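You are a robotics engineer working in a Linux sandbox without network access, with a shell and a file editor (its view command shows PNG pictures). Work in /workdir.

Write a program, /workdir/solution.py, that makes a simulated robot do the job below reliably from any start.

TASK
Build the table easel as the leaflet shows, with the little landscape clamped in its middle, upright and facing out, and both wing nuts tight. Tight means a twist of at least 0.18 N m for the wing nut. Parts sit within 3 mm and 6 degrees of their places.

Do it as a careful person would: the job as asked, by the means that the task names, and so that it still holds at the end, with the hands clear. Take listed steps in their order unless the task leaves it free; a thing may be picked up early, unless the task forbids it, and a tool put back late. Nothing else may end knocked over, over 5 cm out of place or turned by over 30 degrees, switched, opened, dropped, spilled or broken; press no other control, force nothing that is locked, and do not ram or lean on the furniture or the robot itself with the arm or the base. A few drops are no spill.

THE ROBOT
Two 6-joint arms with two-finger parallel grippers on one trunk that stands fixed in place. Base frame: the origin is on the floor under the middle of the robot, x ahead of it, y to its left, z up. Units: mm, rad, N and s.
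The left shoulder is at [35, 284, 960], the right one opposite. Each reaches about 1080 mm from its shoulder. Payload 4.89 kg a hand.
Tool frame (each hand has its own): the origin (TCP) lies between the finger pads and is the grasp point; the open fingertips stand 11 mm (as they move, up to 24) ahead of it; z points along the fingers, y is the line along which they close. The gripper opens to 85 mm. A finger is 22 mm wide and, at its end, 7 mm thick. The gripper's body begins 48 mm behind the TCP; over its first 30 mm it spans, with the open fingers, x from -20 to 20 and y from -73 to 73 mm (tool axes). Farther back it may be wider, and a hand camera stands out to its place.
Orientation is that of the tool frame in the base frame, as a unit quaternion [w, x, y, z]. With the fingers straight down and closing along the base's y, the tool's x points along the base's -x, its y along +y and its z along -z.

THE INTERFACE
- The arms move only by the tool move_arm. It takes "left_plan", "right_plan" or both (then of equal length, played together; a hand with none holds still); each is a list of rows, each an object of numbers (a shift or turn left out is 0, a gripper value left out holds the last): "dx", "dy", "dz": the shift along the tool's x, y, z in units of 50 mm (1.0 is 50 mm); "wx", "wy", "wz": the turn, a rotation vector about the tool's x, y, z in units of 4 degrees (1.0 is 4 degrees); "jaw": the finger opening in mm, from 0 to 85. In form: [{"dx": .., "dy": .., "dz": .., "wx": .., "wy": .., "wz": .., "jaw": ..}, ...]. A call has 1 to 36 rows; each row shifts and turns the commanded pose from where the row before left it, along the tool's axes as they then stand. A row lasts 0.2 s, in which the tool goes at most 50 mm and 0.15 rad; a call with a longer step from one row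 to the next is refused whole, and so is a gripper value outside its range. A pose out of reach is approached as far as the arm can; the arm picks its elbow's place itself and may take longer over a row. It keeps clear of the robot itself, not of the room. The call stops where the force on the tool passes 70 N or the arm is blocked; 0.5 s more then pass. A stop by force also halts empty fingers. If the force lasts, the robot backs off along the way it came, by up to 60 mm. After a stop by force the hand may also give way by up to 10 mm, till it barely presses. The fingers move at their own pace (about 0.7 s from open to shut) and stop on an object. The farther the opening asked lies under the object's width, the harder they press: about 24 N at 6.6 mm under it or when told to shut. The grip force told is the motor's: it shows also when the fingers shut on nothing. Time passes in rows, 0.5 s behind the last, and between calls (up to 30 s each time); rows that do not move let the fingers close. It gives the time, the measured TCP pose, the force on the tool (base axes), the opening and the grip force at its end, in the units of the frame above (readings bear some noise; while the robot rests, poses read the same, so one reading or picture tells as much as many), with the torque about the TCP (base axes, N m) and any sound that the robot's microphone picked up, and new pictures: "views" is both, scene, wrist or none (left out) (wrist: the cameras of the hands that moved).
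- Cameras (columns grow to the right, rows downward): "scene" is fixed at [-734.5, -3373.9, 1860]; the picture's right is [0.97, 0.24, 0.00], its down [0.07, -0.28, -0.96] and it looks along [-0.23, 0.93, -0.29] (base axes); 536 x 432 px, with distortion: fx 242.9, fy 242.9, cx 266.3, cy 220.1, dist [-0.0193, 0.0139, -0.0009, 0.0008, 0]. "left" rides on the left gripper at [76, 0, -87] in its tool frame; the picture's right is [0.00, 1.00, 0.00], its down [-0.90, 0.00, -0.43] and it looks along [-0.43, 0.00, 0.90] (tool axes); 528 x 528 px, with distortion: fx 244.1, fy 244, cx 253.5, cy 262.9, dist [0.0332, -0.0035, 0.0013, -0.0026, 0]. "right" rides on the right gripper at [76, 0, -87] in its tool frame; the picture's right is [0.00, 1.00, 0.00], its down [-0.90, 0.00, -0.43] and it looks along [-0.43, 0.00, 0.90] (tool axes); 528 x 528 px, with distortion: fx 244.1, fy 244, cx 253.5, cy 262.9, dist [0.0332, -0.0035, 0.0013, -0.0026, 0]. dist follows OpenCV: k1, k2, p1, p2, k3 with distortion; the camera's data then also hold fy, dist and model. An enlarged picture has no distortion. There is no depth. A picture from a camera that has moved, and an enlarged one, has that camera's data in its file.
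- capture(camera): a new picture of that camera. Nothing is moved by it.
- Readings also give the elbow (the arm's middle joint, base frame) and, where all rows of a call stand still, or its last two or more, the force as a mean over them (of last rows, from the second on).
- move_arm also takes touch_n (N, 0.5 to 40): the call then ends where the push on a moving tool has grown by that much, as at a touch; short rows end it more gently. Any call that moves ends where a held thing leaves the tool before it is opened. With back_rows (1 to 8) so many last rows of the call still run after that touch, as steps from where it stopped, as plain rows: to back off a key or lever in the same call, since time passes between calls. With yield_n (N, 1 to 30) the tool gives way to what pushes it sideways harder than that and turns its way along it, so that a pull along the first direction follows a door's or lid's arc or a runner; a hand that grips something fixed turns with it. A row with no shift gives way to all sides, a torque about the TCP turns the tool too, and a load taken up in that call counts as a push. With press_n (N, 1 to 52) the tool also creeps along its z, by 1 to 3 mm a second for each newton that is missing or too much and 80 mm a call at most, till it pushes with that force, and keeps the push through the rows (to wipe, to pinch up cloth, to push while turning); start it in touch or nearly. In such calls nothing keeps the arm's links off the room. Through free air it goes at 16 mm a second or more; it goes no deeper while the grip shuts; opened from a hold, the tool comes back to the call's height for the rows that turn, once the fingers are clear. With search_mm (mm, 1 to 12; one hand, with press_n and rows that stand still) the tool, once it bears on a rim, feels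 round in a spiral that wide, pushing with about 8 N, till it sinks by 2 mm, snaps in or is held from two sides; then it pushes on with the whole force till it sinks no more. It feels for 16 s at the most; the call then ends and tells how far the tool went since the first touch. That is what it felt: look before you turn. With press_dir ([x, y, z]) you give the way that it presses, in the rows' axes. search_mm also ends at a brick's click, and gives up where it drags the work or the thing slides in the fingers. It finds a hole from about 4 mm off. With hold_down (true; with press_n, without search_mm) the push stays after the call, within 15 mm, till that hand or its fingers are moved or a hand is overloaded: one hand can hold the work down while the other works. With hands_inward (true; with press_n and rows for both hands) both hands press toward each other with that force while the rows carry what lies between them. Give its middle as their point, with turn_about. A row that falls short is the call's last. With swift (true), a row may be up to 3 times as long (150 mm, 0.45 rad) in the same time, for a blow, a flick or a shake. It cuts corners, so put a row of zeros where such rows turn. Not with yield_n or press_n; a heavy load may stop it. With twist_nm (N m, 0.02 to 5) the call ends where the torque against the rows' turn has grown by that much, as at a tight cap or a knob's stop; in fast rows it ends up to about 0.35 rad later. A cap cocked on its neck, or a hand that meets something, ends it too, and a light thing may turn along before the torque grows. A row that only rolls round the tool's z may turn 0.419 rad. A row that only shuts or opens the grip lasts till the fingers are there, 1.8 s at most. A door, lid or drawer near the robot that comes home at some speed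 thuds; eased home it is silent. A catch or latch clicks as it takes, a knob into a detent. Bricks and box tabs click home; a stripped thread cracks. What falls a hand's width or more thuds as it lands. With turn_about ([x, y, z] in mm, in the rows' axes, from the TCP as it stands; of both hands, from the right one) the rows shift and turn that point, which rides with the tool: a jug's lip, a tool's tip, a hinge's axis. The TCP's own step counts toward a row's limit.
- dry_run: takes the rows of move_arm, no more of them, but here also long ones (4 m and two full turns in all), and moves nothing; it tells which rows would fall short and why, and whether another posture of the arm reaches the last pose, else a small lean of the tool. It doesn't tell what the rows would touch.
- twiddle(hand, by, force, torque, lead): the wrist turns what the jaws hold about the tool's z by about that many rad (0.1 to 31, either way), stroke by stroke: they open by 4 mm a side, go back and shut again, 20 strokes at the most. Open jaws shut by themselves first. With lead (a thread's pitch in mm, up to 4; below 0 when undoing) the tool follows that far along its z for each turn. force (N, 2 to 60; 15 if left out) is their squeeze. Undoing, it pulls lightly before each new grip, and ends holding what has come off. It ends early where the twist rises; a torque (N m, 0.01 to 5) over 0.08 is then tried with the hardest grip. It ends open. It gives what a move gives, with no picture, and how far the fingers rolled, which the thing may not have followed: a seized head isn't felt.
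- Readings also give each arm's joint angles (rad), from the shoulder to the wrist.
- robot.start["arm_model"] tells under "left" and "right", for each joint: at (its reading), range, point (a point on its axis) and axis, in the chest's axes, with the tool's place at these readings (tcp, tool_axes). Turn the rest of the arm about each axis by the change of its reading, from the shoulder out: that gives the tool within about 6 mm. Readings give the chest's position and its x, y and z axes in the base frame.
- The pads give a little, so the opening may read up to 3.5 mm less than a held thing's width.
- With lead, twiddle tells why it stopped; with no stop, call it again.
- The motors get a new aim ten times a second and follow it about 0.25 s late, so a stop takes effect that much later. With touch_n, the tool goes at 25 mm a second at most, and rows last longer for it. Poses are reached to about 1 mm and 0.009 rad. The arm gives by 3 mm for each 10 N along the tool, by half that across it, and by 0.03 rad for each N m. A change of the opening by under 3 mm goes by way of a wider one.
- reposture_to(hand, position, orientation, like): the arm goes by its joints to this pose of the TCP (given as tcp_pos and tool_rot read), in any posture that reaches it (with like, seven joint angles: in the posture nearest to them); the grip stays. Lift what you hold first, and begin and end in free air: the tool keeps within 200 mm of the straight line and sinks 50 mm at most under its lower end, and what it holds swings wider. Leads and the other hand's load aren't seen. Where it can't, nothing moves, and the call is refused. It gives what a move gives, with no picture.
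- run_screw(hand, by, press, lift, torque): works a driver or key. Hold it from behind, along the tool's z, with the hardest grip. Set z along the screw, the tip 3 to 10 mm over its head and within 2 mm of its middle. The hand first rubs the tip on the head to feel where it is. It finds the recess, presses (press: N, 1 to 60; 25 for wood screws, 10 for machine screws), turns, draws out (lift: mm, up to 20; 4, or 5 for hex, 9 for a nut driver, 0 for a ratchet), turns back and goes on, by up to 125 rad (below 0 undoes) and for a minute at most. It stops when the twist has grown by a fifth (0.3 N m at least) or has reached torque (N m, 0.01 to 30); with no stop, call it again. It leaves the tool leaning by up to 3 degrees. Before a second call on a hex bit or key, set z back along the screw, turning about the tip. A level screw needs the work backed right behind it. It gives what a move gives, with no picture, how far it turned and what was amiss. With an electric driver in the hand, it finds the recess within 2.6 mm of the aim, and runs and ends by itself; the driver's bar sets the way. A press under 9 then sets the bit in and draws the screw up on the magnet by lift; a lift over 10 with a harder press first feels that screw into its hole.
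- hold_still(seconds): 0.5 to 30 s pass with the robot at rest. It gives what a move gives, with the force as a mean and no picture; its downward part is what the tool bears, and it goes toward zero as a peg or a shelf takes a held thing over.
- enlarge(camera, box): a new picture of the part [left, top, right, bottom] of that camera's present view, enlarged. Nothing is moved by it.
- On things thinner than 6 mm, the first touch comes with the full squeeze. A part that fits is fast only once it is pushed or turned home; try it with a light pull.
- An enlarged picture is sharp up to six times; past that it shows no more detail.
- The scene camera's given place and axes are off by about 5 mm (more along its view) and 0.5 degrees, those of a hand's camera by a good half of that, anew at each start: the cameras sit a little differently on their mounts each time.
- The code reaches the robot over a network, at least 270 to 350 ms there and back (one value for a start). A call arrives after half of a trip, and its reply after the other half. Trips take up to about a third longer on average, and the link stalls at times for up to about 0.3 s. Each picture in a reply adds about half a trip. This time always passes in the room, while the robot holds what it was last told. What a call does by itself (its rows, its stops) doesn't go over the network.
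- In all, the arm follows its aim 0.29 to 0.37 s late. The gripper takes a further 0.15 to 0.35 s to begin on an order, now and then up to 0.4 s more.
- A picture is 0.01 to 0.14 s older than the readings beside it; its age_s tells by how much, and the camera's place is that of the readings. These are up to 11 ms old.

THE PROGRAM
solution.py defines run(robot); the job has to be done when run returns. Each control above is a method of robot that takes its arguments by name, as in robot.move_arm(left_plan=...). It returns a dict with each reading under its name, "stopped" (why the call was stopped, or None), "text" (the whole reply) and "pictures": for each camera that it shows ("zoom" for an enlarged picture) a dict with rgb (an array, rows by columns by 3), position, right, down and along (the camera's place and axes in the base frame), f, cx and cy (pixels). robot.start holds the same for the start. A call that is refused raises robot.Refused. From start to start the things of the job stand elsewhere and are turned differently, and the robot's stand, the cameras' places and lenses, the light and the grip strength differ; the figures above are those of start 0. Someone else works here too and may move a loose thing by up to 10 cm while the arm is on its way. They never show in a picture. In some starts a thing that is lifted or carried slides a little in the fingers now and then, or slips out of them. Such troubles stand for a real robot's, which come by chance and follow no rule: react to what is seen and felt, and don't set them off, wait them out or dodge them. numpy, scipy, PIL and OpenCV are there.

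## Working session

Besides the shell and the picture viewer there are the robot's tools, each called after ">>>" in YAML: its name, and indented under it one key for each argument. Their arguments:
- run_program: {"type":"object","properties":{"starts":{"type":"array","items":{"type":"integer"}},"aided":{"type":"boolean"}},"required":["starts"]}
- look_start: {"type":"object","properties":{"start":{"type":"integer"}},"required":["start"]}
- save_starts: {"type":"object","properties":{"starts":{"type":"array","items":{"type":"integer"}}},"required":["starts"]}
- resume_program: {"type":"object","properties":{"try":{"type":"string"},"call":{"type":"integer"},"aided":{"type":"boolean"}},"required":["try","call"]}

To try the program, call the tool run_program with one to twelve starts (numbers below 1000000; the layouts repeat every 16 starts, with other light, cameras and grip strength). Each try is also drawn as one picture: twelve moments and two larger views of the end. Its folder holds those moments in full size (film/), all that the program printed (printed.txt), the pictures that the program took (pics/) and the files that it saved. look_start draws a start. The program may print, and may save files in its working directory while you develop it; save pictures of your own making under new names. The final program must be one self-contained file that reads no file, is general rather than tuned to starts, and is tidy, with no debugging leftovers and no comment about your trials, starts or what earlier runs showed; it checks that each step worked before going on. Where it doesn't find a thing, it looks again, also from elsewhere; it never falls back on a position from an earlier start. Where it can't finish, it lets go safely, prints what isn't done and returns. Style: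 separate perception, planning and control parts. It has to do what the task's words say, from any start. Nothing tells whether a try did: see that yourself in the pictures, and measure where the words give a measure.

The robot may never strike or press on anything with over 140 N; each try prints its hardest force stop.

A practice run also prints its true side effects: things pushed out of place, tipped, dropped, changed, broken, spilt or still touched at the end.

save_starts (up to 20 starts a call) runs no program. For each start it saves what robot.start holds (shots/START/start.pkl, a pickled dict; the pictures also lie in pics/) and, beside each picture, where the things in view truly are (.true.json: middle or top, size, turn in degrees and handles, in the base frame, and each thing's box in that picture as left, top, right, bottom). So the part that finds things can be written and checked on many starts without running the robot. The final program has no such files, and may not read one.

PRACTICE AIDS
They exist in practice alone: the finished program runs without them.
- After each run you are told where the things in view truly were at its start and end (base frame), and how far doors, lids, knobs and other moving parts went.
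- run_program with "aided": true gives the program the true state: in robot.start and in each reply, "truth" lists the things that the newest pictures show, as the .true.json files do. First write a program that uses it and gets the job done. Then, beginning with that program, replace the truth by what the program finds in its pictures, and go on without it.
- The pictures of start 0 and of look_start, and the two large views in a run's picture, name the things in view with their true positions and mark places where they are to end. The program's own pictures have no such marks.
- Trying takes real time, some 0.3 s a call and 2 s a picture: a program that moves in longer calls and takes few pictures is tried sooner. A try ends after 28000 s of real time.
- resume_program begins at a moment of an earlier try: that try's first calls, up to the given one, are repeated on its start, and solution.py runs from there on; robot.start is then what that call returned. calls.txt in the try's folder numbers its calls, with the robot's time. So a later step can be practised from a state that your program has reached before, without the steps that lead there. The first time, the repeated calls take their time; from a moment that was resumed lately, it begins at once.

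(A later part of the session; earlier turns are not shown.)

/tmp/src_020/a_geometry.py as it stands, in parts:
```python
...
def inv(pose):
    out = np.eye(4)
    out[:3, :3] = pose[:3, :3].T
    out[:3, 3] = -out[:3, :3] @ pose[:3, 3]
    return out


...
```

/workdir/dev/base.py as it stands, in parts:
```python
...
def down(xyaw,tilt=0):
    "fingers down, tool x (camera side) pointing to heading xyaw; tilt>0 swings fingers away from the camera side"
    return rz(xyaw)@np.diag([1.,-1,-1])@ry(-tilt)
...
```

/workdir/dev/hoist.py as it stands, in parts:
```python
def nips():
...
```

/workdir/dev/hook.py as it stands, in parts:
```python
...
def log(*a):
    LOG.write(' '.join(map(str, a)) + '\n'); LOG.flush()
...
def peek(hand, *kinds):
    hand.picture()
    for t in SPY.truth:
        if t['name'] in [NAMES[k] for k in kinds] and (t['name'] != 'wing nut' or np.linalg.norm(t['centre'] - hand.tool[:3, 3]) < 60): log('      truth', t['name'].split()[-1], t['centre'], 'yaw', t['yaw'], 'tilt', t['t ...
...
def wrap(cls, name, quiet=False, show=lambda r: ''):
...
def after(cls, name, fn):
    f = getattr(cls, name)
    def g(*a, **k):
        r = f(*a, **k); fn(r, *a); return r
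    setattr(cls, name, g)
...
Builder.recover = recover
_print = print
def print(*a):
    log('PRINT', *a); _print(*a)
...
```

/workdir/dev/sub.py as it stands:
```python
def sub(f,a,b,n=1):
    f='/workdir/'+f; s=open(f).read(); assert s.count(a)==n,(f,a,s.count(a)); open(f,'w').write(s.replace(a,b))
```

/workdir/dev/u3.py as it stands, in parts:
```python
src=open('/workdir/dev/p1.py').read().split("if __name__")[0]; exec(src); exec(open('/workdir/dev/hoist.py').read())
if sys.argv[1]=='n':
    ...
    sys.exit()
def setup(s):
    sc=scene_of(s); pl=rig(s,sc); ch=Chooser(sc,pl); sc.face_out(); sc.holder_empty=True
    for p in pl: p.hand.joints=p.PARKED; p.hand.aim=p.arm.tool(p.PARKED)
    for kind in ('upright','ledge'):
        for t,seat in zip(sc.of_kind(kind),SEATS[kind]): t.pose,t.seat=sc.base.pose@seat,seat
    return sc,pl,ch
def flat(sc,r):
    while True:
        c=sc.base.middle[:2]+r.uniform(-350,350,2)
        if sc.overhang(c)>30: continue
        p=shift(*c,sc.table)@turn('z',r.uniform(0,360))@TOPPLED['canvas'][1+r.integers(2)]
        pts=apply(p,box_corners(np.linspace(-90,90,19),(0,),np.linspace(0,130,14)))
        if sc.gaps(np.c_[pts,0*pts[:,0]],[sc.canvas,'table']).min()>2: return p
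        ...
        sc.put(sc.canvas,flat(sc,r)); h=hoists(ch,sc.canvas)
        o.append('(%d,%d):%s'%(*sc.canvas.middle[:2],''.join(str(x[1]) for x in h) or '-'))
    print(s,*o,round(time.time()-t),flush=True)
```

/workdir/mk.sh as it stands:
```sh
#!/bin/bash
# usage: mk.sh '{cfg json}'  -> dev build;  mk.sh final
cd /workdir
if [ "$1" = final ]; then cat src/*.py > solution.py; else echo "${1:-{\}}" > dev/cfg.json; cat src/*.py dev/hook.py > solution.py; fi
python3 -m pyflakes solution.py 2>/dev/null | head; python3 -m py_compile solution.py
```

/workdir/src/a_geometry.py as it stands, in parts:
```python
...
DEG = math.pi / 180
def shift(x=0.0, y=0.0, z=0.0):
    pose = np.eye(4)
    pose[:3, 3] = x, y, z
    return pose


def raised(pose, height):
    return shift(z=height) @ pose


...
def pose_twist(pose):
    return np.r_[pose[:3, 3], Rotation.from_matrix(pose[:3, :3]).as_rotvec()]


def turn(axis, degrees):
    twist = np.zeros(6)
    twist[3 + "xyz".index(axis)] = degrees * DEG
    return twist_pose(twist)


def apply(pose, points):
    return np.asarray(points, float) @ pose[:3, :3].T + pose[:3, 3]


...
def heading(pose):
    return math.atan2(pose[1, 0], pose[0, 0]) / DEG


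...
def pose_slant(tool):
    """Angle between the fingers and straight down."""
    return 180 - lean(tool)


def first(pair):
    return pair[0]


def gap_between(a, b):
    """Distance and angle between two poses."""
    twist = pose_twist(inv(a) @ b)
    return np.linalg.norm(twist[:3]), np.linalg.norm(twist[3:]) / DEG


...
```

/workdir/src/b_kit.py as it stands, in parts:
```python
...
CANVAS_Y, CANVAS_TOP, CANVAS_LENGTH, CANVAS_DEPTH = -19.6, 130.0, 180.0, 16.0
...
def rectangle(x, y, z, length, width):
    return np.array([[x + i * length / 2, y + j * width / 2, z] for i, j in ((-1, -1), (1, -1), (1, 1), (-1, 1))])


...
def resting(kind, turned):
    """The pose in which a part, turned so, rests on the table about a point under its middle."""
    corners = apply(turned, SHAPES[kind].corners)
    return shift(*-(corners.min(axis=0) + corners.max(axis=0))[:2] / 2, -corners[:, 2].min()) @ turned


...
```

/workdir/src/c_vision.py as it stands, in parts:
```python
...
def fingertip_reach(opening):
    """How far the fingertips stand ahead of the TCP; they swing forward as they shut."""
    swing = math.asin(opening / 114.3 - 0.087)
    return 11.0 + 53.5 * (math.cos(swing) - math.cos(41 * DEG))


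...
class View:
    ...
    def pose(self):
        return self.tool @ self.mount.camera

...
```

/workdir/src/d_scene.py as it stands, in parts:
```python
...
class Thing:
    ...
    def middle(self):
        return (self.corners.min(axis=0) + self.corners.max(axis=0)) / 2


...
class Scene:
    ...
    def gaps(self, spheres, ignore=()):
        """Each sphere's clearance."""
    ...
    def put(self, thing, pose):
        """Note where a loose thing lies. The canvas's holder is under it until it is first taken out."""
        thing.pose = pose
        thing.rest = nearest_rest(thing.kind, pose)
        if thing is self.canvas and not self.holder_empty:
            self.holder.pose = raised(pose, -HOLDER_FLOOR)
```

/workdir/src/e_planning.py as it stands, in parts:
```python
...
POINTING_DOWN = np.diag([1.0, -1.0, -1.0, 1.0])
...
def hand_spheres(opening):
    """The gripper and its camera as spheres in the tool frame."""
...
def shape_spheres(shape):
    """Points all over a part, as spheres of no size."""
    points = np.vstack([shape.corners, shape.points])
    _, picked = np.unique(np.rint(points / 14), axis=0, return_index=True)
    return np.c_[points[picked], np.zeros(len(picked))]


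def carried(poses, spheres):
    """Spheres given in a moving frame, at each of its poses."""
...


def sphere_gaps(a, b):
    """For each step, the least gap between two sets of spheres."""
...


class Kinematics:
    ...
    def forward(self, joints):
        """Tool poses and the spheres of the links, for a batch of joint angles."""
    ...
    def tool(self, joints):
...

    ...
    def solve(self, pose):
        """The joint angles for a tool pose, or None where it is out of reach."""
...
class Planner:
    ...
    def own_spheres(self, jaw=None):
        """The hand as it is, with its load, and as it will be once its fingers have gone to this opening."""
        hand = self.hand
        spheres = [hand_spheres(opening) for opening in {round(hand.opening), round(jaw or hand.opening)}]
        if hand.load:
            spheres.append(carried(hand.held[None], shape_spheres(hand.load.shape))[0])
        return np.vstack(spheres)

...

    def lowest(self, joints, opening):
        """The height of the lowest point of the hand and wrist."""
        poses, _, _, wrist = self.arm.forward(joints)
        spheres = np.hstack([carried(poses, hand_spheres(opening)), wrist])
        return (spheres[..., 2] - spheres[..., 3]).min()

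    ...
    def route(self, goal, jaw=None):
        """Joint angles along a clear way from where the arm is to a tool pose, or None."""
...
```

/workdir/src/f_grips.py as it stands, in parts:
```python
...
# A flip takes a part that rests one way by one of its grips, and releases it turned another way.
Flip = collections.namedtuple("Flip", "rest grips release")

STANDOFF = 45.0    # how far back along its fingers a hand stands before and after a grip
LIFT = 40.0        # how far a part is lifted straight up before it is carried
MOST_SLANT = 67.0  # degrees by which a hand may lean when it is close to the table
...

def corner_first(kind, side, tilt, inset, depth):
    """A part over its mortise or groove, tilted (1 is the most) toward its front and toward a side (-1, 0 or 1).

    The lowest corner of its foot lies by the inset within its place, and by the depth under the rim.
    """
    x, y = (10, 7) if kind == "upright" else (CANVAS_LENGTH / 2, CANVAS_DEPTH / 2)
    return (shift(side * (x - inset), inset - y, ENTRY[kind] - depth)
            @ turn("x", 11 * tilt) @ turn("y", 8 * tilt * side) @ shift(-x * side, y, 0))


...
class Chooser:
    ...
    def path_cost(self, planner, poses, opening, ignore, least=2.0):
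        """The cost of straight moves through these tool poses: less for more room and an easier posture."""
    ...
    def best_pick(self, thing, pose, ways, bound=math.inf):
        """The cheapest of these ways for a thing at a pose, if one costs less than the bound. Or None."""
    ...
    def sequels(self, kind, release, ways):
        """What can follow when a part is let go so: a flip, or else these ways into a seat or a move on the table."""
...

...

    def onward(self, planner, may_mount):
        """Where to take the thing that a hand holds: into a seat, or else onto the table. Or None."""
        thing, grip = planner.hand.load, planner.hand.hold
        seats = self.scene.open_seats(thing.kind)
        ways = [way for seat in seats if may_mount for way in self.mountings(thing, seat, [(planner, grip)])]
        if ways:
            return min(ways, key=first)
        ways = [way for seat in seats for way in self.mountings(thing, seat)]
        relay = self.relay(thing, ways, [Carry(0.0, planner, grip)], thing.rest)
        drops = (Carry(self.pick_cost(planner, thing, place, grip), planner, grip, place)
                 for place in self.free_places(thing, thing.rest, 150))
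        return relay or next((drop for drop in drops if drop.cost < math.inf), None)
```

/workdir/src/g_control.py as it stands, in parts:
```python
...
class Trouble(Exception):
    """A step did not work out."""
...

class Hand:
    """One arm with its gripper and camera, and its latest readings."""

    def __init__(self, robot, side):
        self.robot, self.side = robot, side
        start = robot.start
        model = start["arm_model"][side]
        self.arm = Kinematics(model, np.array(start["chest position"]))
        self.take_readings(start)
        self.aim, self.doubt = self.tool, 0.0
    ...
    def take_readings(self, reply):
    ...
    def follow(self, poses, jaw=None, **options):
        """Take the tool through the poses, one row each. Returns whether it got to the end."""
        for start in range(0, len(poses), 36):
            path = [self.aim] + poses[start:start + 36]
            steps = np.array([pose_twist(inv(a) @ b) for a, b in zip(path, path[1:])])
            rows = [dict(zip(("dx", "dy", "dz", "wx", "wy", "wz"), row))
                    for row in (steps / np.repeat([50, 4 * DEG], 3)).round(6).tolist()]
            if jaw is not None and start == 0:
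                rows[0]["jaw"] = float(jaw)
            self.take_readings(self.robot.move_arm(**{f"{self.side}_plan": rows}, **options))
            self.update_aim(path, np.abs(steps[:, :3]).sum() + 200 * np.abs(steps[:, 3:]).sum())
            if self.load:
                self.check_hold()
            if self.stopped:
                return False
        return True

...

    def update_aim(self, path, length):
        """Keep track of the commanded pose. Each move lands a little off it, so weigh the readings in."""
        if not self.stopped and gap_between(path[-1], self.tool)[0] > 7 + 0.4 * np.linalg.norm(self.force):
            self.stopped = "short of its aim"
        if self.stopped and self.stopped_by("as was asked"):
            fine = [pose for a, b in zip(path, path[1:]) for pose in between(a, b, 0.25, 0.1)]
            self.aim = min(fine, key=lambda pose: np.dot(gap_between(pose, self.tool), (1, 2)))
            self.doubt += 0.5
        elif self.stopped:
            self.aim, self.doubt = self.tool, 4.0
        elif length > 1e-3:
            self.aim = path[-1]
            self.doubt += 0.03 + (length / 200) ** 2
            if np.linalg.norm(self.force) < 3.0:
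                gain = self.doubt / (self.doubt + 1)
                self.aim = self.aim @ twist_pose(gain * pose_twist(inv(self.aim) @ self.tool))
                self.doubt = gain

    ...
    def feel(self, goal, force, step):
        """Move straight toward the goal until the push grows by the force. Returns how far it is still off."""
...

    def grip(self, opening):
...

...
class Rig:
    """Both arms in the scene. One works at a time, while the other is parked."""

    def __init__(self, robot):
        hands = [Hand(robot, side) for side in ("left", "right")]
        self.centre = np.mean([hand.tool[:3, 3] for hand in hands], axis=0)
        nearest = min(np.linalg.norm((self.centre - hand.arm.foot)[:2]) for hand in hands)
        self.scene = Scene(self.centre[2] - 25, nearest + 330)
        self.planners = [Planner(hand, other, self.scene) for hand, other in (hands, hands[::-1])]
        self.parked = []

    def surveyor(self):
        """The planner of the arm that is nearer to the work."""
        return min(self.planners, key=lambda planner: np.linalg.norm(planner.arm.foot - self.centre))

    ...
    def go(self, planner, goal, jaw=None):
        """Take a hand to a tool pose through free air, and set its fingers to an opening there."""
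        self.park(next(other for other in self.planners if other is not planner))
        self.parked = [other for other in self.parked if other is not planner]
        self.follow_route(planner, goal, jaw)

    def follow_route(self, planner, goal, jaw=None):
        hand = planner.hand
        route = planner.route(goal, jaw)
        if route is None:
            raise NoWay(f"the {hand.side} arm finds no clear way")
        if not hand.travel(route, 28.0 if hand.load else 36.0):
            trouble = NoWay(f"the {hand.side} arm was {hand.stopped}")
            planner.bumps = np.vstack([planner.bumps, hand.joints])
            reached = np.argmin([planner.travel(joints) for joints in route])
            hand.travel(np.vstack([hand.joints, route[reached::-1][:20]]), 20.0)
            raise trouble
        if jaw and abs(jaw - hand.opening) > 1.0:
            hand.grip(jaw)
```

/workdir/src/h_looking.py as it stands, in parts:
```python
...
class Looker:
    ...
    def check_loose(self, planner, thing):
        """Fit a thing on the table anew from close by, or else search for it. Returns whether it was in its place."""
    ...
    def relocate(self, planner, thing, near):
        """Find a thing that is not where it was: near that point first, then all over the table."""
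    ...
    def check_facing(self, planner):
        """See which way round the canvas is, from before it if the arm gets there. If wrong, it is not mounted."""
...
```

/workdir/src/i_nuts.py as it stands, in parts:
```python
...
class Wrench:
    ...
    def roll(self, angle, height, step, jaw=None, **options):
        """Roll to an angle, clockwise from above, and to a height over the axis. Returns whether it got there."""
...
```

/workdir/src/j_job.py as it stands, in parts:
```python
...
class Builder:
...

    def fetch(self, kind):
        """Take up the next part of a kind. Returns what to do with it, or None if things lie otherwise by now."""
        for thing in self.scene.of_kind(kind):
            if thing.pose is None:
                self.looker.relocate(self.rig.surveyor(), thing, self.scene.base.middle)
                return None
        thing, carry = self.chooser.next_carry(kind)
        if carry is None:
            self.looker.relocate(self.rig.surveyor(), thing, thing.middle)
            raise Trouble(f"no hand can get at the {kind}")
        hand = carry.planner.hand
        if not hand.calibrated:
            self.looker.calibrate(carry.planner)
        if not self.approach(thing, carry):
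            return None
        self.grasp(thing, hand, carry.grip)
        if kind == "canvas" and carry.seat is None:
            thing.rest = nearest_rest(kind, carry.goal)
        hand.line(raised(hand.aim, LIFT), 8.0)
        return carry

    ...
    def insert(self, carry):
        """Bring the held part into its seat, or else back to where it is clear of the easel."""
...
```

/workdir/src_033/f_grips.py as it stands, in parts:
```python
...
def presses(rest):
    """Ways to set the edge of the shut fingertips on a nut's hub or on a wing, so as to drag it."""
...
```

```bash
cd /workdir; cut -c1-200 runs/060_start244/log.txt | grep -v "^  #.*_plan.*_plan"
```

```text
canvas [552.8  17.5 728.7] 120.00830095099734 90.19963986334858
option 11.885490444393673 0 left (26, 0, -168, np.float64(12.2), np.float64(1.3)) (26, 0, -168, np.float64(12.2), np.float64(1.3))
option 13.113766645399505 0 right (26, -40, -168, np.float64(11.7), np.float64(1.3)) (26, 20, -12, np.float64(11.9), np.float64(1.3))
option 15.74366079611079 1 right (26, 0, -12, np.float64(12.2), np.float64(1.3)) (26, -40, -168, np.float64(11.7), np.float64(1.3))
option 16.885490444393675 2 right (26, 0, -168, np.float64(12.2), np.float64(1.3)) (26, 0, -168, np.float64(12.2), np.float64(1.3))
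option 18.714903940921545 2 left (26, 0, -168, np.float64(12.2), np.float64(1.3)) (26, -40, -168, np.float64(11.7), np.float64(1.3))
  #180 t502 move_arm {'left_plan': 26}  tcp [538.4 147.  788.4] F [ 0.5  1.  -0.1] T [ 1.  0. -1.] gap 32.1  
  #181 t504 move_arm {'left_plan': 1} [0.1] tcp [538.3 147.  788.4] F [0.1 0.3 0.9] T [-1.  1.  0.] gap 0.0  
  #182 t510 move_arm {'right_plan': 27}  tcp [650.1 -64.1 785.8] F [-0.1  0.4  0.1] T [2. 1. 0.] gap 85.2  
  #183 t512 move_arm {'right_plan': 1} [0.1] tcp [650.  -64.3 785.8] F [0.5 0.4 0.2] T [1. 0. 3.] gap 0.0  
  #184 t515 move_arm {'left_plan': 10, 'touch_n': 5.0}  tcp [538.3 147.5 748. ] F [ 0.4 -0.3  0.1] T [ 4. -3. -1.] gap 0.0  
  #185 t518 move_arm {'right_plan': 10, 'touch_n': 5.0}  tcp [650.2 -64.  749.8] F [-0.3 -0.2 -0.3] T [ 0. -1. -1.] gap 0.0  
      truth landscape [552.0, 17.0, 728.0] yaw -60.0 tilt 90 foot 720.0
    left [542.7 139.1 747.7] [-1.4  2.6  0.3]
    right [646.1 -56.  750.1] [ 1.5 -2.4 -0.1]
      truth landscape [552.0, 17.0, 728.0] yaw -60.0 tilt 90 foot 720.0
    left [499.7 114.4 866. ] [-1.1  1.8  0.1]
    right [603.2 -80.9 868.1] [ 1.1 -2.3 -0.6]
      truth landscape [535.0, 6.0, 805.0] yaw -60.0 tilt 150 foot 742.0
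    left [499.8 114.3 865.7] [-0.6  1.9 -0.1]
    right [603.1 -81.1 868.6] [ 1.3 -2.2 -1.3]
      truth landscape [554.0, 16.0, 799.0] yaw -61.0 tilt 175 foot 731.0
    left [500.  113.9 865.5] [-1.6  1.7 -0.5]
    right [603.4 -81.2 868.3] [ 0.4 -2.  -0.5]
      truth landscape [553.0, 15.0, 798.0] yaw -61.0 tilt 173 foot 729.0
    left [500.2 114.4 853.4] [-1.6  1.3  1.7]
    right [603.6 -80.6 855.8] [ 3.1 -2.9  0.3]
      truth landscape [553.0, 16.0, 787.0] yaw -61.0 tilt 173 foot 720.0
  #197 t539 move_arm {'left_plan': 5}  tcp [497.2 122.2 853.8] F [-0.1 -0.7  0.5] T [2. 1. 1.] gap 0.0  
      truth landscape [588.0, 39.0, 749.0] yaw -61.0 tilt 110 foot 720.0
  #199 t542 move_arm {'right_plan': 5}  tcp [607.6 -87.  853.4] F [0.  0.5 0.6] T [ 0.  2. -3.] gap 0.0  
      truth landscape [588.0, 39.0, 749.0] yaw -61.0 tilt 110 foot 720.0
  #201 t544 move_arm {'left_plan': 7}  tcp [496.7 123.3 903.7] F [-0.4 -0.4 -0.1] T [ 4.  2. -1.] gap 0.0  
  #202 t547 move_arm {'right_plan': 7}  tcp [608.1 -88.1 905.1] F [-0.1  0.2  0.5] T [-4. -1.  3.] gap 0.0  
      truth landscape [588.0, 39.0, 749.0] yaw -61.0 tilt 110 foot 720.0
STATE 203
PRINT calls 203 cpu 3 real 28
```

```bash
cd /workdir; python3 - <<'EOF'
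import sys; sys.path.insert(0,'dev')
from sub import sub
sub('src/f_grips.py','''Flip = collections.namedtuple("Flip", "rest grips release")
''','''Flip = collections.namedtuple("Flip", "rest grips release")
# A nip is one hand's share in hoisting the flat canvas: which edge goes up, at which of its ends, and how it presses.
Nip = collections.namedtuple("Nip", "quarter side pose")
''')
sub('src/f_grips.py','''def corner_first(''','''def nips(quarter, side):
    """Ways for a shut hand to press on the flat canvas's rim with one corner of its fingertips, the steepest first."""
    for aside, yaw in itertools.product((0, -20, 20, -40, 40, -55, 55), (-12, 12, -168, 168)):
        frame = turn("x", aside) @ turn("y", 15) @ turn("z", yaw) @ POINTING_DOWN
        corners = apply(frame, rectangle(0, 0, fingertip_reach(0), 22, 14))
        corner = min(corners, key=first)
        if corner[2] - corners[:, 2].min() < CANVAS_DEPTH / 2 - 0.5:
            yield Nip(quarter, side, shift(*-corner) @ frame)


def hoisted(thing, quarter, table):
    """The pose of the flat canvas once it stands where it lay, with the edge of this quarter on top."""
    edge = turn("y", 90 * quarter)
    return shift(*thing.middle[:2], table) @ turn("z", heading(thing.pose @ edge)) @ resting("canvas", inv(edge))


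def hoist_moves(thing, nip, table):
    """One hand's tool poses in a hoist: down beside the canvas, row by row while it presses, and off it again.

    The hands lift the canvas by one edge and rock against each other, so that it swings down, and then lower it.
    """
    length, height = np.roll((CANVAS_LENGTH, CANVAS_TOP), nip.quarter)
    spot = (shift(z=CANVAS_TOP / 2) @ turn("y", 90 * nip.quarter) @ turn("z", nip.side)
            @ shift(length / 2, 0, height / 2 - 16))
    start, end = thing.pose @ spot, hoisted(thing, nip.quarter, table) @ spot
    low, high = shift(*start[:3, 3] - end[:3, 3]) @ end, raised(end, 10)
    pressing = ([low @ shift(x) for x in (8, 4, 0, 0, 0, 0)] + list(np.linspace(low, high, 20))
                + [high @ turn("x", (8 - row / 4) * math.sin(row * 36 * DEG)) for row in range(25)]
                + list(np.linspace(high, raised(end, -1), 10)))
    coming = [low @ shift(8, 0, STANDOFF), pressing[0]]
    leaving = [end @ shift(x, 0, z) for x, z in ((0, 0), (1, 0), (3, 0), (9, 0), (14, 8), (16, 25), (16, STANDOFF))]
    return [[frame @ nip.pose for frame in frames] for frames in (coming, pressing, leaving)]


def corner_first(''')
sub('src/f_grips.py','''    def onward(self''','''    def clear_nips(self, planner, thing, quarter, side):
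        """The nips with which one hand can take its share in a hoist, as (cost, nip, joint angles on the way)."""
        found = []
        for nip in nips(quarter, side):
            coming, pressing, leaving = hoist_moves(thing, nip, self.scene.table)
            poses = coming + pressing[2::5] + leaving[3::3]
            joints = [planner.arm.solve(pose) for pose in poses]
            if all(solved is not None for solved in joints):
                found.append((self.path_cost(planner, poses, 0, [thing]) + pose_slant(nip.pose) / 15, nip, joints))
        return [option for option in found if option[0] < math.inf]

    def hoist(self, thing):
        """The nips of both hands that stand the flat canvas up most easily, so that a hand can take it. Or None."""
        scene, (one, two), best = self.scene, self.planners, (math.inf, None)
        for quarter, sides in itertools.product(range(4), ((0, 180), (180, 0))):
            goal = hoisted(thing, quarter, scene.table)
            room = scene.gaps(carried(goal[None], shape_spheres(thing.shape)), [thing, "table"]).min()
            onward = room > 0 and self.best_pick(thing, goal, self.sequels(thing.kind, goal, []))
            if not onward or onward.cost > best[0]:
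                continue
            options = [self.clear_nips(planner, thing, quarter, side) for planner, side in zip(self.planners, sides)]
            for costs, pair, joints in (zip(*both) for both in itertools.product(*options)):
                if onward.cost + sum(costs) < best[0] and one.keeps_off(*joints) and two.keeps_off(*joints[::-1]):
                    best = onward.cost + sum(costs), pair
        return best[1]

    def onward(self''')
sub('src/e_planning.py','''    def lowest(self''','''    def keeps_off(self, joints, others):
        """Whether the arm, with its hand shut, keeps off the other one while both go through their joint angles."""
        poses, *links = self.arm.forward(joints)
        other = np.array([self.other.arm.spheres(angles) for angles in others])
        return sphere_gaps(np.hstack([carried(poses, hand_spheres(0)), *links]), other).min() > 40

    def lowest(self''')
sub('src/g_control.py','''class Hand:
''','''def plan_rows(path):
    """The rows of move_arm that lead along these tool poses."""
    steps = np.array([pose_twist(inv(a) @ b) for a, b in zip(path, path[1:])]) / np.repeat([50, 4 * DEG], 3)
    return [dict(zip(("dx", "dy", "dz", "wx", "wy", "wz"), step)) for step in steps.round(6).tolist()]


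class Hand:
''')
sub('src/g_control.py','''            steps = np.array([pose_twist(inv(a) @ b) for a, b in zip(path, path[1:])])
            rows = [dict(zip(("dx", "dy", "dz", "wx", "wy", "wz"), row))
                    for row in (steps / np.repeat([50, 4 * DEG], 3)).round(6).tolist()]
''','''            rows = plan_rows(path)
''')
sub('src/g_control.py','''self.update_aim(path, np.abs(steps[:, :3]).sum() + 200 * np.abs(steps[:, 3:]).sum())''','''self.update_aim(path)''')
sub('src/g_control.py','''    def update_aim(self, path, length):
        """Keep track of the commanded pose. Each move lands a little off it, so weigh the readings in."""
''','''    def update_aim(self, path):
        """Keep track of the commanded pose. Each move lands a little off it, so weigh the readings in."""
        length = sum(np.abs(pose_twist(inv(a) @ b)) @ np.repeat([1, 200], 3) for a, b in zip(path, path[1:]))
''')
sub('src/g_control.py','''    """Both arms in the scene. One works at a time, while the other is parked."""

    def __init__(self, robot):
        hands = [Hand(robot, side) for side in ("left", "right")]
''','''    """Both arms in the scene. Mostly one works, while the other is parked."""

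    def __init__(self, robot):
        self.robot = robot
        self.hands = hands = [Hand(robot, side) for side in ("left", "right")]
''')
sub('src/g_control.py','''        self.parked = [other for other in self.parked if other is not planner]
        self.follow_route(planner, goal, jaw)

    def follow_route(self, planner, goal, jaw=None):
        hand = planner.hand
''','''        self.follow_route(planner, goal, jaw)

    def follow_route(self, planner, goal, jaw=None):
        """The same, with the other arm left where it is."""
        hand = planner.hand
        self.parked = [other for other in self.parked if other is not planner]
''')
sub('src/g_control.py','''        if jaw and abs(jaw - hand.opening) > 1.0:
            hand.grip(jaw)
''','''        if jaw is not None and abs(jaw - hand.opening) > 1.0:
            hand.grip(jaw)

    def in_step(self, paths, **options):
        """Move both tools at once, by the steps of their paths. Returns whether they kept to these."""
        for start in range(0, len(paths[0]) - 1, 10):
            pieces = {hand: path[start:start + 11] for hand, path in zip(self.hands, paths)}
            plans = {f"{hand.side}_plan": plan_rows(piece) for hand, piece in pieces.items()}
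            reply = self.robot.move_arm(**plans, **options)
            for hand in self.hands:
                hand.take_readings(reply)
                hand.aim, hand.doubt = hand.tool, 4.0
            if reply["stopped"] or any(gap_between(hand.tool, piece[-1])[0] > 9 for hand, piece in pieces.items()):
                return False
        return True
''')
sub('src/e_planning.py','''        spheres = [hand_spheres(opening) for opening in {round(hand.opening), round(jaw or hand.opening)}]
''','''        openings = {round(opening) for opening in (hand.opening, jaw) if opening is not None}
        spheres = [hand_spheres(opening) for opening in openings]
''')
sub('src/j_job.py','''    def fetch(self''','''    def hoist(self, canvas, pair):
        """Stand the flat canvas up between both hands, by this pair of nips."""
        rig, scene, lead = self.rig, self.scene, self.rig.surveyor()
        rig.go(lead, hoist_moves(canvas, pair[rig.planners.index(lead)], scene.table)[0][0], 0.0)
        if not self.looker.check_loose(lead, canvas):
            return
        coming, pressing, leaving = zip(*(hoist_moves(canvas, nip, scene.table) for nip in pair))
        for planner, (over, beside) in zip(rig.planners, coming):
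            rig.follow_route(planner, over, 0.0)
            if planner.hand.feel(beside, 4.0, 4.0) > 3.0:
                raise Trouble("the fingers do not get down beside the canvas")
        stands = rig.in_step(pressing, hands_inward=True, press_n=3.0)
        rig.in_step(leaving)
        if not stands:
            self.looker.relocate(lead, canvas, canvas.middle)
            raise Trouble("the canvas slipped from between the hands")
        scene.put(canvas, hoisted(canvas, pair[0].quarter, scene.table))
        self.looker.check_facing(lead)
        self.looker.check_loose(lead, canvas)

    def fetch(self''')
sub('src/j_job.py','''        if carry is None:
            self.looker.relocate(self.rig.surveyor(), thing, thing.middle)
''','''        if carry is None:
            pair = kind == "canvas" and abs(thing.pose[2, 1]) > 0.9 and self.chooser.hoist(thing)
            if pair:
                return self.hoist(thing, pair)
            self.looker.relocate(self.rig.surveyor(), thing, thing.middle)
''')
EOF
cat > dev/u4.py <<'EOF'
src=open('/workdir/dev/p1.py').read().split("if __name__")[0]; exec(src)
exec('def setup'+open('/workdir/dev/u3.py').read().split('def setup')[1].split("if __name__")[0])
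for s in map(int,sys.argv[1:]):
    sc,pl,ch=setup(s); r=np.random.default_rng(s); o=[]; t=time.time()
    for k in range(6):
        for p in pl: p.hand.joints=p.PARKED; p.hand.aim=p.arm.tool(p.PARKED); p.hand.opening=32
        sc.put(sc.canvas,flat(sc,r)); h=ch.hoist(sc.canvas); txt='-'; mid=sc.canvas.middle
        if h:
            txt=str(h[0].quarter); mv=[hoist_moves(sc.canvas,n,sc.table) for n in h]
            def at(p,pose): p.hand.aim=pose; p.hand.joints=p.arm.solve(pose); p.hand.opening=0
            for i in ((0,1) if k%2 else (1,0)):
                if pl[i].route(mv[i][0][0],0.0) is None: txt+='I'
                at(pl[i],mv[i][0][i==0])
            for i in (0,1): at(pl[i],mv[i][2][-1])
            sc.put(sc.canvas,hoisted(sc.canvas,h[0].quarter,sc.table))
            for i in ((1,0) if k%2 else (0,1)):
                g=pl[i].arm.tool(pl[i].PARKED)
                if pl[i].route(g) is None: txt+='O'
                at(pl[i],g)
        o.append('(%d,%d):%s'%(*mid[:2],txt))
    print(s,*o,round(time.time()-t),flush=True)
EOF
export OMP_NUM_THREADS=1; (timeout 500 python3 dev/u4.py 0 1 2 3 4 5 6 > /tmp/a.txt 2>&1 &  timeout 500 python3 dev/u4.py 7 8 9 10 11 12 13 > /tmp/b.txt 2>&1; wait); cat /tmp/a.txt /tmp/b.txt
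```

```text
0 (429,158):0 (501,125):0 (447,4):0 (444,-25):0 (534,181):3 (558,-121):2 11
1 (397,113):0 (488,215):0 (441,-45):0 (515,-102):0 (448,-48):0 (516,200):1 10
2 (294,-508):- (276,-497):- (254,-543):- (254,-454):- (345,-475):- (317,-488):- 5
3 (302,-347):- (254,-399):- (335,-421):2 (262,-267):2O (293,-373):- (316,-339):0 8
4 (519,167):0 (488,89):0 (528,62):0 (514,-104):0 (470,15):0 (552,-208):0 5
5 (388,83):0 (487,-78):0 (567,-201):0 (609,253):1 (443,63):0 (486,207):0 11
6 (480,40):0 (447,0):0 (569,239):3 (432,95):0 (431,100):0 (390,14):0 9
7 (528,-134):0 (445,115):0 (375,-41):0 (439,-4):0 (510,-138):0 (471,88):0 9
8 (396,-303):- (309,-286):0 (300,-579):- (267,-625):- (257,-593):- (292,-521):- 7
9 (489,-52):1 (556,-183):0 (485,189):0 (571,151):1 (479,166):0 (426,-21):0 12
10 (573,-116):0 (535,-181):0 (613,315):- (590,-131):0 (439,-54):0 (471,72):0 8
11 (188,-446):- (457,-224):- (202,-325):- (203,-358):- (190,-575):- (199,-470):- 5
12 (582,-131):1 (431,127):0 (564,-173):0 (621,327):0IO (478,128):0 (535,-86):0 19
13 (530,239):0 (377,115):0 (443,119):0 (469,-79):0 (480,69):0 (439,-10):0 10
```

```bash
cd /workdir; cat > dev/u5.py <<'EOF'
src=open('/workdir/dev/p1.py').read().split("if __name__")[0]; exec(src)
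exec('def setup'+open('/workdir/dev/u3.py').read().split('def setup')[1].split("if __name__")[0])
print(len(list(nips(0,0))))
for s in map(int,sys.argv[1:]):
    sc,pl,ch=setup(s); r=np.random.default_rng(s); thing=sc.canvas
    for k in range(6):
        sc.put(thing,flat(sc,r)); o=[]
        for quarter, sides in itertools.product(range(4), ((0, 180), (180, 0))):
            goal = hoisted(thing, quarter, sc.table)
            on=ch.best_pick(thing, goal, ch.sequels(thing.kind, goal, []))
            opt=[ch.clear_nips(p, thing, quarter, side) for p, side in zip(pl, sides)]
            n=sum(pl[0].keeps_off(a[2],b[2]) and pl[1].keeps_off(b[2],a[2]) for a,b in itertools.product(*opt))
            o.append('%s%d/%d/%d'%('+' if on else '-',len(opt[0]),len(opt[1]),n))
        print(s,thing.middle[:2].round(),*o,flush=True)
EOF
export OMP_NUM_THREADS=1; (timeout 500 python3 dev/u5.py 2 3 > /tmp/a.txt 2>&1 &  timeout 500 python3 dev/u5.py 8 11 > /tmp/b.txt 2>&1; wait); cat /tmp/a.txt /tmp/b.txt; python3 dev/u3.py n
```

```text
16
2 [ 294. -508.] +4/4/0 +0/4/0 -0/5/0 -5/0/0 +0/4/0 +4/4/0 -0/0/0 -0/0/0
2 [ 276. -497.] +0/4/0 +6/7/0 +0/8/0 +0/0/0 +6/4/0 +0/2/0 +0/0/0 +0/4/0
2 [ 254. -543.] +0/4/0 +2/6/0 +0/0/0 +0/0/0 -6/0/0 -0/8/0 +0/4/0 +1/6/0
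2 [ 255. -454.] +0/2/0 +6/0/0 -0/0/0 -0/8/0 +4/6/0 +0/4/0 -0/7/0 -0/0/0
2 [ 346. -476.] +0/4/0 +1/0/0 -0/0/0 -0/6/0 -1/0/0 -0/2/0 -6/4/13 -0/6/0
2 [ 317. -489.] +2/7/0 +0/2/0 -6/4/0 -0/7/0 +0/4/0 +1/0/0 -0/0/0 -1/4/0
3 [ 302. -348.] +12/0/0 +0/10/0 +0/5/0 +0/8/0 +0/11/0 +12/0/0 +0/1/0 +0/7/0
3 [ 254. -400.] +3/0/0 +0/13/0 -6/4/0 -0/8/0 +0/11/0 +3/0/0 -0/6/0 -4/0/0
3 [ 336. -421.] +5/6/0 +0/10/0 +0/8/0 +4/0/0 +0/6/0 +6/6/14 +0/0/0 +0/0/0
3 [ 262. -267.] +0/9/0 +8/0/0 -12/0/0 -0/11/0 +6/2/0 +1/11/4 -0/11/0 -12/0/0
3 [ 293. -373.] +4/5/0 +0/10/0 +0/11/0 +6/0/0 +0/6/0 +6/2/0 +7/0/0 +0/7/0
3 [ 317. -339.] +0/10/0 +10/4/36 -4/0/0 -0/8/0 +10/6/48 +0/12/0 -0/11/0 -6/0/0
16
8 [ 397. -304.] +0/6/0 +3/0/0 -4/4/13 -0/8/0 +3/0/0 +0/10/0 -0/9/0 -6/4/22
8 [ 310. -286.] +0/12/0 +4/3/2 +0/14/0 +12/2/22 -3/0/0 -0/12/0 +10/2/18 +0/10/0
8 [ 301. -579.] +0/7/0 +0/0/0 +0/6/0 +0/2/0 +0/0/0 +0/0/0 +0/3/0 +0/4/0
8 [ 268. -625.] +2/10/0 +0/4/0 +3/7/0 +0/2/0 +0/6/0 +4/6/0 +0/0/0 +0/10/0
8 [ 257. -593.] +0/7/0 +1/0/0 -0/0/0 -0/11/0 -0/4/0 -0/9/0 -0/9/0 -0/2/0
8 [ 293. -521.] +0/0/0 +0/1/0 +0/4/0 +4/10/0 -0/6/0 -0/0/0 +2/6/0 +0/2/0
11 [ 189. -447.] +0/2/0 +4/0/0 +0/2/0 +0/0/0 +3/0/0 +0/2/0 +0/0/0 +0/2/0
11 [ 457. -225.] +6/8/0 +0/2/0 -0/0/0 -0/12/0 +0/5/0 +6/9/0 -0/14/0 -0/2/0
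11 [ 202. -325.] +0/0/0 +0/2/0 -2/0/0 -0/7/0 +0/8/0 +1/0/0 -0/4/0 -4/0/0
11 [ 204. -358.] +3/0/0 +0/8/0 -0/0/0 -0/2/0 +0/9/0 +1/0/0 -0/2/0 -4/0/0
11 [ 190. -576.] +0/0/0 +0/0/0 +0/0/0 +0/4/0 +0/0/0 +0/8/0 +0/5/0 +0/0/0
11 [ 200. -471.] +6/0/0 +0/6/0 -0/2/0 -0/3/0 -0/3/0 -2/0/0 -0/2/0 -0/0/0
1.0 (15.0, 0.0, -168.0, 7.8, 0.7); 1.0 (15.0, 0.0, -12.0, 7.8, 0.7); 1.0 (15.0, 0.0, 12.0, 7.8, 0.7); 1.0 (15.0, 0.0, 168.0, 7.8, 0.7); 2.0 (15.0, -20.0, -168.0, 8.3, 0.7); 2.0 (15.0, -20.0, 12.0, 8.3, 0.7); 2.0 (15.0, 20.0, -12.0, 8.3, 0.7); 2.0 (15.0, 20.0, 168.0, 8.3, 0.7); 3.5 (15.0, -40.0, -168.0, 8.7, 0.7); 3.5 (15.0, -40.0, 12.0, 8.7, 0.7); 3.5 (15.0, 40.0, -12.0, 8.7, 0.7); 3.5 (15.0, 40.0, 168.0, 8.7, 0.7); 4.2 (15.0, -20.0, -12.0, 10.6, 0.7); 4.2 (15.0, -20.0, 168.0, 10.6, 0.7); 4.2 (15.0, 20.0, -168.0, 10.6, 0.7); 4.2 (15.0, 20.0, 12.0, 10.6, 0.7); 5.2 (15.0, -55.0, -168.0, 9.4, 0.7); 5.2 (15.0, -55.0, 12.0, 9.4, 0.7); 5.2 (15.0, 55.0, -12.0, 9.4, 0.7); 5.2 (15.0, 55.0, 168.0, 9.4, 0.7); 5.9 (26.0, 0.0, -168.0, 12.2, 1.3); 5.9 (26.0, 0.0, -12.0, 12.2, 1.3); 5.9 (26.0, 0.0, 12.0, 12.2, 1.3); 5.9 (26.0, 0.0, 168.0, 12.2, 1.3); 6.1 (26.0, -20.0, -168.0, 11.9, 1.3); 6.1 (26.0, -20.0, 12.0, 11.9, 1.3); 6.1 (26.0, 20.0, -12.0, 11.9, 1.3); 6.1 (26.0, 20.0, 168.0, 11.9, 1.3); 6.8 (26.0, -40.0, -168.0, 11.7, 1.3); 6.8 (26.0, -40.0, 12.0, 11.7, 1.3); 6.8 (26.0, 40.0, -12.0, 11.7, 1.3); 6.8 (26.0, 40.0, 168.0, 11.7, 1.3); 7.0 (15.0, -40.0, -12.0, 12.2, 0.7); 7.0 (15.0, -40.0, 168.0, 12.2, 0.7); 7.0 (15.0, 40.0, -168.0, 12.2, 0.7); 7.0 (15.0, 40.0, 12.0, 12.2, 0.7); 7.7 (26.0, -55.0, -168.0, 11.8, 1.3); 7.7 (26.0, -55.0, 12.0, 11.8, 1.3); 7.7 (26.0, 55.0, -12.0, 11.8, 1.3); 7.7 (26.0, 55.0, 168.0, 11.8, 1.3); 7.7 (48.0, -20.0, 102.0, 12.3, 1.4); 7.7 (48.0, 20.0, -102.0, 12.3, 1.4); 7.7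 (48.0, -20.0, -78.0, 12.3, 1.4); 7.7 (48.0, 20.0, 78.0, 12.3, 1.4); 7.8 (48.0, -40.0, 102.0, 11.9, 1.4); 7.8 (48.0, 40.0, -102.0, 11.9, 1.4); 7.8 (48.0, -40.0, -78.0, 11.9, 1.4); 7.8 (48.0, 40.0, 78.0, 11.9, 1.4); 
```

```bash
cd /workdir; python3 - <<'EOF'
import sys; sys.path.insert(0,'dev')
from sub import sub
s=open('src/f_grips.py').read()
a=s.index('def nips('); b=s.index('def corner_first(')
s=s[:a]+'''def nips(quarter, side):
    """Ways for a shut hand to press on the flat canvas's rim with one corner of its fingertips."""
    leans = [(out, yaw + skew) for out, yaw in ((15, 0), (26, 0), (48, 90)) for skew in (-12, 12, 168, 192)]
    for aside, (out, yaw) in itertools.product((0, -20, 20, -40, 40, -55, 55), leans):
        frame = turn("x", aside) @ turn("y", out) @ turn("z", yaw) @ POINTING_DOWN
        corners = apply(frame, rectangle(0, 0, fingertip_reach(0), 22, 14))
        corner = min(corners, key=first)
        rise = max(corner[2] - corners[:, 2].min() + 1 - CANVAS_DEPTH / 2, 0)
        if rise < 4:
            yield Nip(quarter, side, shift(*-corner) @ frame, rise)


def hoisted(thing, quarter, table):
    """The pose of the flat canvas once it stands where it lay, with the edge of this quarter on top."""
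    edge = turn("y", 90 * quarter)
    return shift(*thing.middle[:2], table) @ turn("z", heading(thing.pose @ edge)) @ resting("canvas", inv(edge))


def hoist_moves(thing, nip, table):
    """One hand's tool poses in a hoist: down beside the canvas, row by row while it presses, and off it again.

    The hands lift the canvas by one edge and rock against each other, so that it swings down. Then they lower it
    onto the table and set it straight.
    """
    length, height = np.roll((CANVAS_LENGTH, CANVAS_TOP), nip.quarter)
    lever, edge = height / 2 - 16, shift(z=CANVAS_TOP / 2) @ turn("y", 90 * nip.quarter) @ turn("z", nip.side)
    offset = nip.rise * (thing.pose @ edge)[2, 1]
    start, end = (pose @ edge @ shift(length / 2, offset, lever)
                  for pose in (thing.pose, hoisted(thing, nip.quarter, table)))
    low, high = shift(*start[:3, 3] - end[:3, 3]) @ end, end @ shift(0, -offset * (1 + height / 2 / lever), 10)
    pressing = [*(low @ shift(x) for x in (8, 4, 0, 0, 0, 0)), *np.linspace(low, high, 20),
                *(high @ turn("x", (8 - row / 4) * math.sin(row * 36 * DEG)) for row in range(25)),
                *np.linspace(high, raised(high, -11), 10), *np.linspace(raised(high, -11), raised(end, -2), 6)]
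    coming = [low @ shift(8, 0, STANDOFF), pressing[0]]
    leaving = [end @ shift(x, 0, z) for x, z in ((0, 0), (1, 0), (3, 0), (9, 0), (14, 8), (16, 25), (16, STANDOFF))]
    return [[frame @ nip.pose for frame in frames] for frames in (coming, pressing, leaving)]


'''+s[b:]
open('src/f_grips.py','w').write(s)
sub('src/f_grips.py','''# A nip is one hand's share in hoisting the flat canvas: which edge goes up, at which of its ends, and how it presses.
Nip = collections.namedtuple("Nip", "quarter side pose")''','''# A nip is one hand's share in hoisting the flat canvas: which edge goes up, at which of its ends the hand presses,
# the tool's pose about that point, and how far that lies over the middle of the rim.
Nip = collections.namedtuple("Nip", "quarter side pose rise")''')
sub('src/f_grips.py','''                found.append((self.path_cost(planner, poses, 0, [thing]) + pose_slant(nip.pose) / 15, nip, joints))
''','''                cost = self.path_cost(planner, poses, 0, [thing]) + pose_slant(nip.pose) / 15 + 1.5 * nip.rise
                found.append((cost, nip, joints))
''')
EOF
export OMP_NUM_THREADS=1; (timeout 500 python3 dev/u4.py 0 1 2 3 4 5 6 > /tmp/a.txt 2>&1 &  timeout 500 python3 dev/u4.py 7 8 9 10 11 12 13 > /tmp/b.txt 2>&1; wait); cat /tmp/a.txt /tmp/b.txt; (timeout 500 python3 dev/u5.py 2 3 > /tmp/a.txt 2>&1 &  timeout 500 python3 dev/u5.py 8 11 > /tmp/b.txt 2>&1; wait); cat /tmp/a.txt /tmp/b.txt
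```

```text
0 (429,158):0 (501,125):0 (447,4):0 (444,-25):0 (534,181):0 (558,-121):2 18
1 (397,113):0 (488,215):0 (441,-45):0 (515,-102):0 (448,-48):0 (516,200):1 19
2 (294,-508):- (276,-497):2 (254,-543):0 (254,-454):2O (345,-475):- (317,-488):- 23
3 (302,-347):- (254,-399):- (335,-421):0 (262,-267):2O (293,-373):0 (316,-339):0 21
4 (519,167):0 (488,89):0 (528,62):0 (514,-104):0 (470,15):0 (552,-208):0 11
5 (388,83):0 (487,-78):0 (567,-201):0 (609,253):1 (443,63):0 (486,207):0 18
6 (480,40):0 (447,0):0 (569,239):3 (432,95):0 (431,100):0 (390,14):0 22
7 (528,-134):0 (445,115):0 (375,-41):0 (439,-4):0 (510,-138):0 (471,88):0 15
8 (396,-303):- (309,-286):0 (300,-579):1 (267,-625):0IO (257,-593):0I (292,-521):3 27
9 (489,-52):0 (556,-183):0 (485,189):0 (571,151):1 (479,166):0 (426,-21):0 23
10 (573,-116):0 (535,-181):0 (613,315):- (590,-131):0 (439,-54):0 (471,72):0 14
11 (188,-446):- (457,-224):0 (202,-325):- (203,-358):- (190,-575):- (199,-470):- 15
12 (582,-131):1 (431,127):0 (564,-173):0 (621,327):0IO (478,128):0 (535,-86):0 26
13 (530,239):0 (377,115):0 (443,119):0 (469,-79):0 (480,69):0 (439,-10):0 21
52
2 [ 294. -508.] +8/12/0 +0/19/0 -0/9/0 -11/0/0 +0/12/0 +7/10/0 -0/0/0 -0/0/0
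2 [ 276. -497.] +0/8/0 +12/14/0 +0/18/0 +0/0/0 +21/18/62 +0/15/0 +0/0/0 +0/8/0
2 [ 254. -543.] +0/7/0 +6/19/2 +0/0/0 +0/0/0 -15/0/0 -0/17/0 +0/10/0 +2/19/0
2 [ 255. -454.] +0/18/0 +24/0/0 -0/0/0 -0/20/0 +17/17/3 +0/15/0 -0/13/0 -0/0/0
2 [ 346. -476.] +0/10/0 +1/0/0 -0/0/0 -0/14/0 -1/0/0 -0/2/0 -20/11/146 -0/16/0
2 [ 317. -489.] +4/18/0 +0/3/0 -19/6/34 -0/19/0 +0/12/0 +3/0/0 -0/0/0 -1/10/0
3 [ 302. -348.] +26/0/0 +0/30/0 +0/10/0 +0/26/0 +0/39/0 +26/0/0 +0/2/0 +0/25/0
3 [ 254. -400.] +5/0/0 +0/33/0 -22/12/0 -0/31/0 +0/24/0 +4/0/0 -0/26/0 -19/0/0
3 [ 336. -421.] +11/19/12 +0/29/0 +0/27/0 +8/0/0 +0/20/0 +16/21/139 +0/0/0 +0/0/0
3 [ 262. -267.] +0/30/0 +15/0/0 -26/0/0 -0/38/0 +12/3/3 +1/31/9 -0/38/0 -28/0/0
3 [ 293. -373.] +11/19/23 +0/30/0 +0/32/0 +16/0/0 +0/17/0 +10/18/32 +17/0/0 +0/17/0
3 [ 317. -339.] +0/32/0 +22/18/353 -12/0/0 -0/19/0 +21/20/366 +0/39/0 -0/33/0 -10/0/0
52
8 [ 397. -304.] +0/20/0 +8/0/0 -4/12/44 -0/24/0 +6/0/0 +0/29/0 -0/34/0 -10/8/75
8 [ 310. -286.] +1/25/14 +5/5/6 +0/42/0 +18/4/68 -4/0/0 -0/20/0 +18/10/173 +0/38/0
8 [ 301. -579.] +0/14/0 +0/0/0 +6/26/45 +0/12/0 +0/0/0 +0/2/0 +0/7/0 +0/4/0
8 [ 268. -625.] +2/36/3 +0/10/0 +5/20/0 +0/4/0 +0/17/0 +10/30/80 +0/0/0 +0/26/0
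8 [ 257. -593.] +0/13/0 +1/2/2 -0/2/0 -0/39/0 -0/11/0 -0/20/0 -4/21/0 -0/7/0
8 [ 293. -521.] +0/0/0 +0/1/0 +0/11/0 +12/25/0 -0/11/0 -0/0/0 +11/28/4 +0/15/0
11 [ 189. -447.] +0/5/0 +6/0/0 +0/21/0 +0/0/0 +7/0/0 +0/18/0 +0/0/0 +0/7/0
11 [ 457. -225.] +9/31/6 +0/3/0 -0/0/0 -0/28/0 +0/9/0 +9/30/6 -0/32/0 -0/7/0
11 [ 202. -325.] +0/0/0 +0/8/0 -3/0/0 -0/19/0 +0/30/0 +2/0/0 -0/16/0 -5/0/0
11 [ 204. -358.] +5/0/0 +0/30/0 -1/0/0 -0/3/0 +0/27/0 +1/0/0 -0/8/0 -5/0/0
11 [ 190. -576.] +0/2/0 +0/0/0 +0/2/0 +0/24/0 +0/0/0 +0/19/0 +1/23/0 +0/5/0
11 [ 200. -471.] +9/0/0 +0/11/0 -0/8/0 -0/8/0 -0/5/0 -4/0/0 -0/22/0 -0/0/0
```

```bash
cd /workdir; python3 - <<'EOF'
import sys; sys.path.insert(0,'dev')
from sub import sub
sub('dev/hook.py','''_print = print
''','''wrap(Chooser, 'hoist', True, lambda r: r and ['HOIST', r[0].quarter] + [(n.side, round(pose_slant(n.pose)), round(float(n.rise), 1)) for n in r])
after(Rig, 'in_step', lambda r, s, paths: (log('   IN_STEP', r, [h.force for h in s.hands], [h.tool[:3, 3] - p[-1][:3, 3] for h, p in zip(s.hands, paths)]), peek(s.surveyor().hand, 'canvas')))
_print = print
''')
EOF
./mk.sh '{"state":"/workdir/runs/058_start244/state_179.pkl","until":"canvas"}'; cat lg.sh
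```

```text
#!/bin/bash
# show the log of a run (default: the newest)
cd /workdir/runs; d=${1:-$(ls | tail -1)}; [ -d $d ] || d=$(ls -d $d* | head -1); cut -c1-${W:-190} $d/log.txt | grep -v -E "> sight|> release" | sed "s/move_arm {'right_plan': /R /; s/move_arm {'left_plan': /L /; s/stopped in row \([0-9]*\) (\(right\|left\) hand)/row\1/; s/  */ /g; s/\[ /[/g; s/'//g"
```

>>> resume_program:
  try: "058_start244"
  call: 179
  aided: true

```text
start 244: the program ran to its end; ended at 710 s after 86 calls; force stops 0; side effects: none; picture: runs/061_start244/film.png
truly, at the start (base frame, mm): easel base middle [745.0, 93.0, 741.0], turned -142.0 degrees; easel upright middle [511.0, 83.0, 727.0], turned -46.0 degrees; easel upright middle [499.0, 175.0, 727.0], turned -43.0 degrees; dark easel ledge middle [643.0, -38.0, 735.0], turned -44.0 degrees; little landscape middle [899.0, -91.0, 791.0], turned -32.0 degrees; pale easel clamp middle [845.0, -157.0, 732.0], turned -51.0 degrees; head rail middle [761.0, -217.0, 727.0], turned -47.0 degrees; wing nut middle [685.0, -292.0, 729.0], turned 22.0 degrees; leaflet middle [868.0, 288.0, 853.0], turned -45.0 degrees; brass thumb nut middle [829.0, -349.0, 735.0], turned -45.0 degrees
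truly, at the end (base frame, mm): easel base middle [747.0, 95.0, 741.0], turned -142.0 degrees; easel upright middle [790.0, 129.0, 860.0], turned -142.0 degrees; easel upright middle [703.0, 62.0, 860.0], turned -142.0 degrees; dark easel ledge middle [742.0, 102.0, 797.0], turned -142.0 degrees; little landscape middle [733.0, 112.0, 862.0], turned -142.0 degrees; pale easel clamp middle [845.0, -157.0, 732.0], turned -51.0 degrees; head rail middle [761.0, -217.0, 727.0], turned -47.0 degrees; wing nut middle [912.0, -10.0, 729.0], turned 118.0 degrees; wing nut middle [685.0, -292.0, 729.0], turned 22.0 degrees
The easel is built.
calls 265 cpu 12 real 100
```

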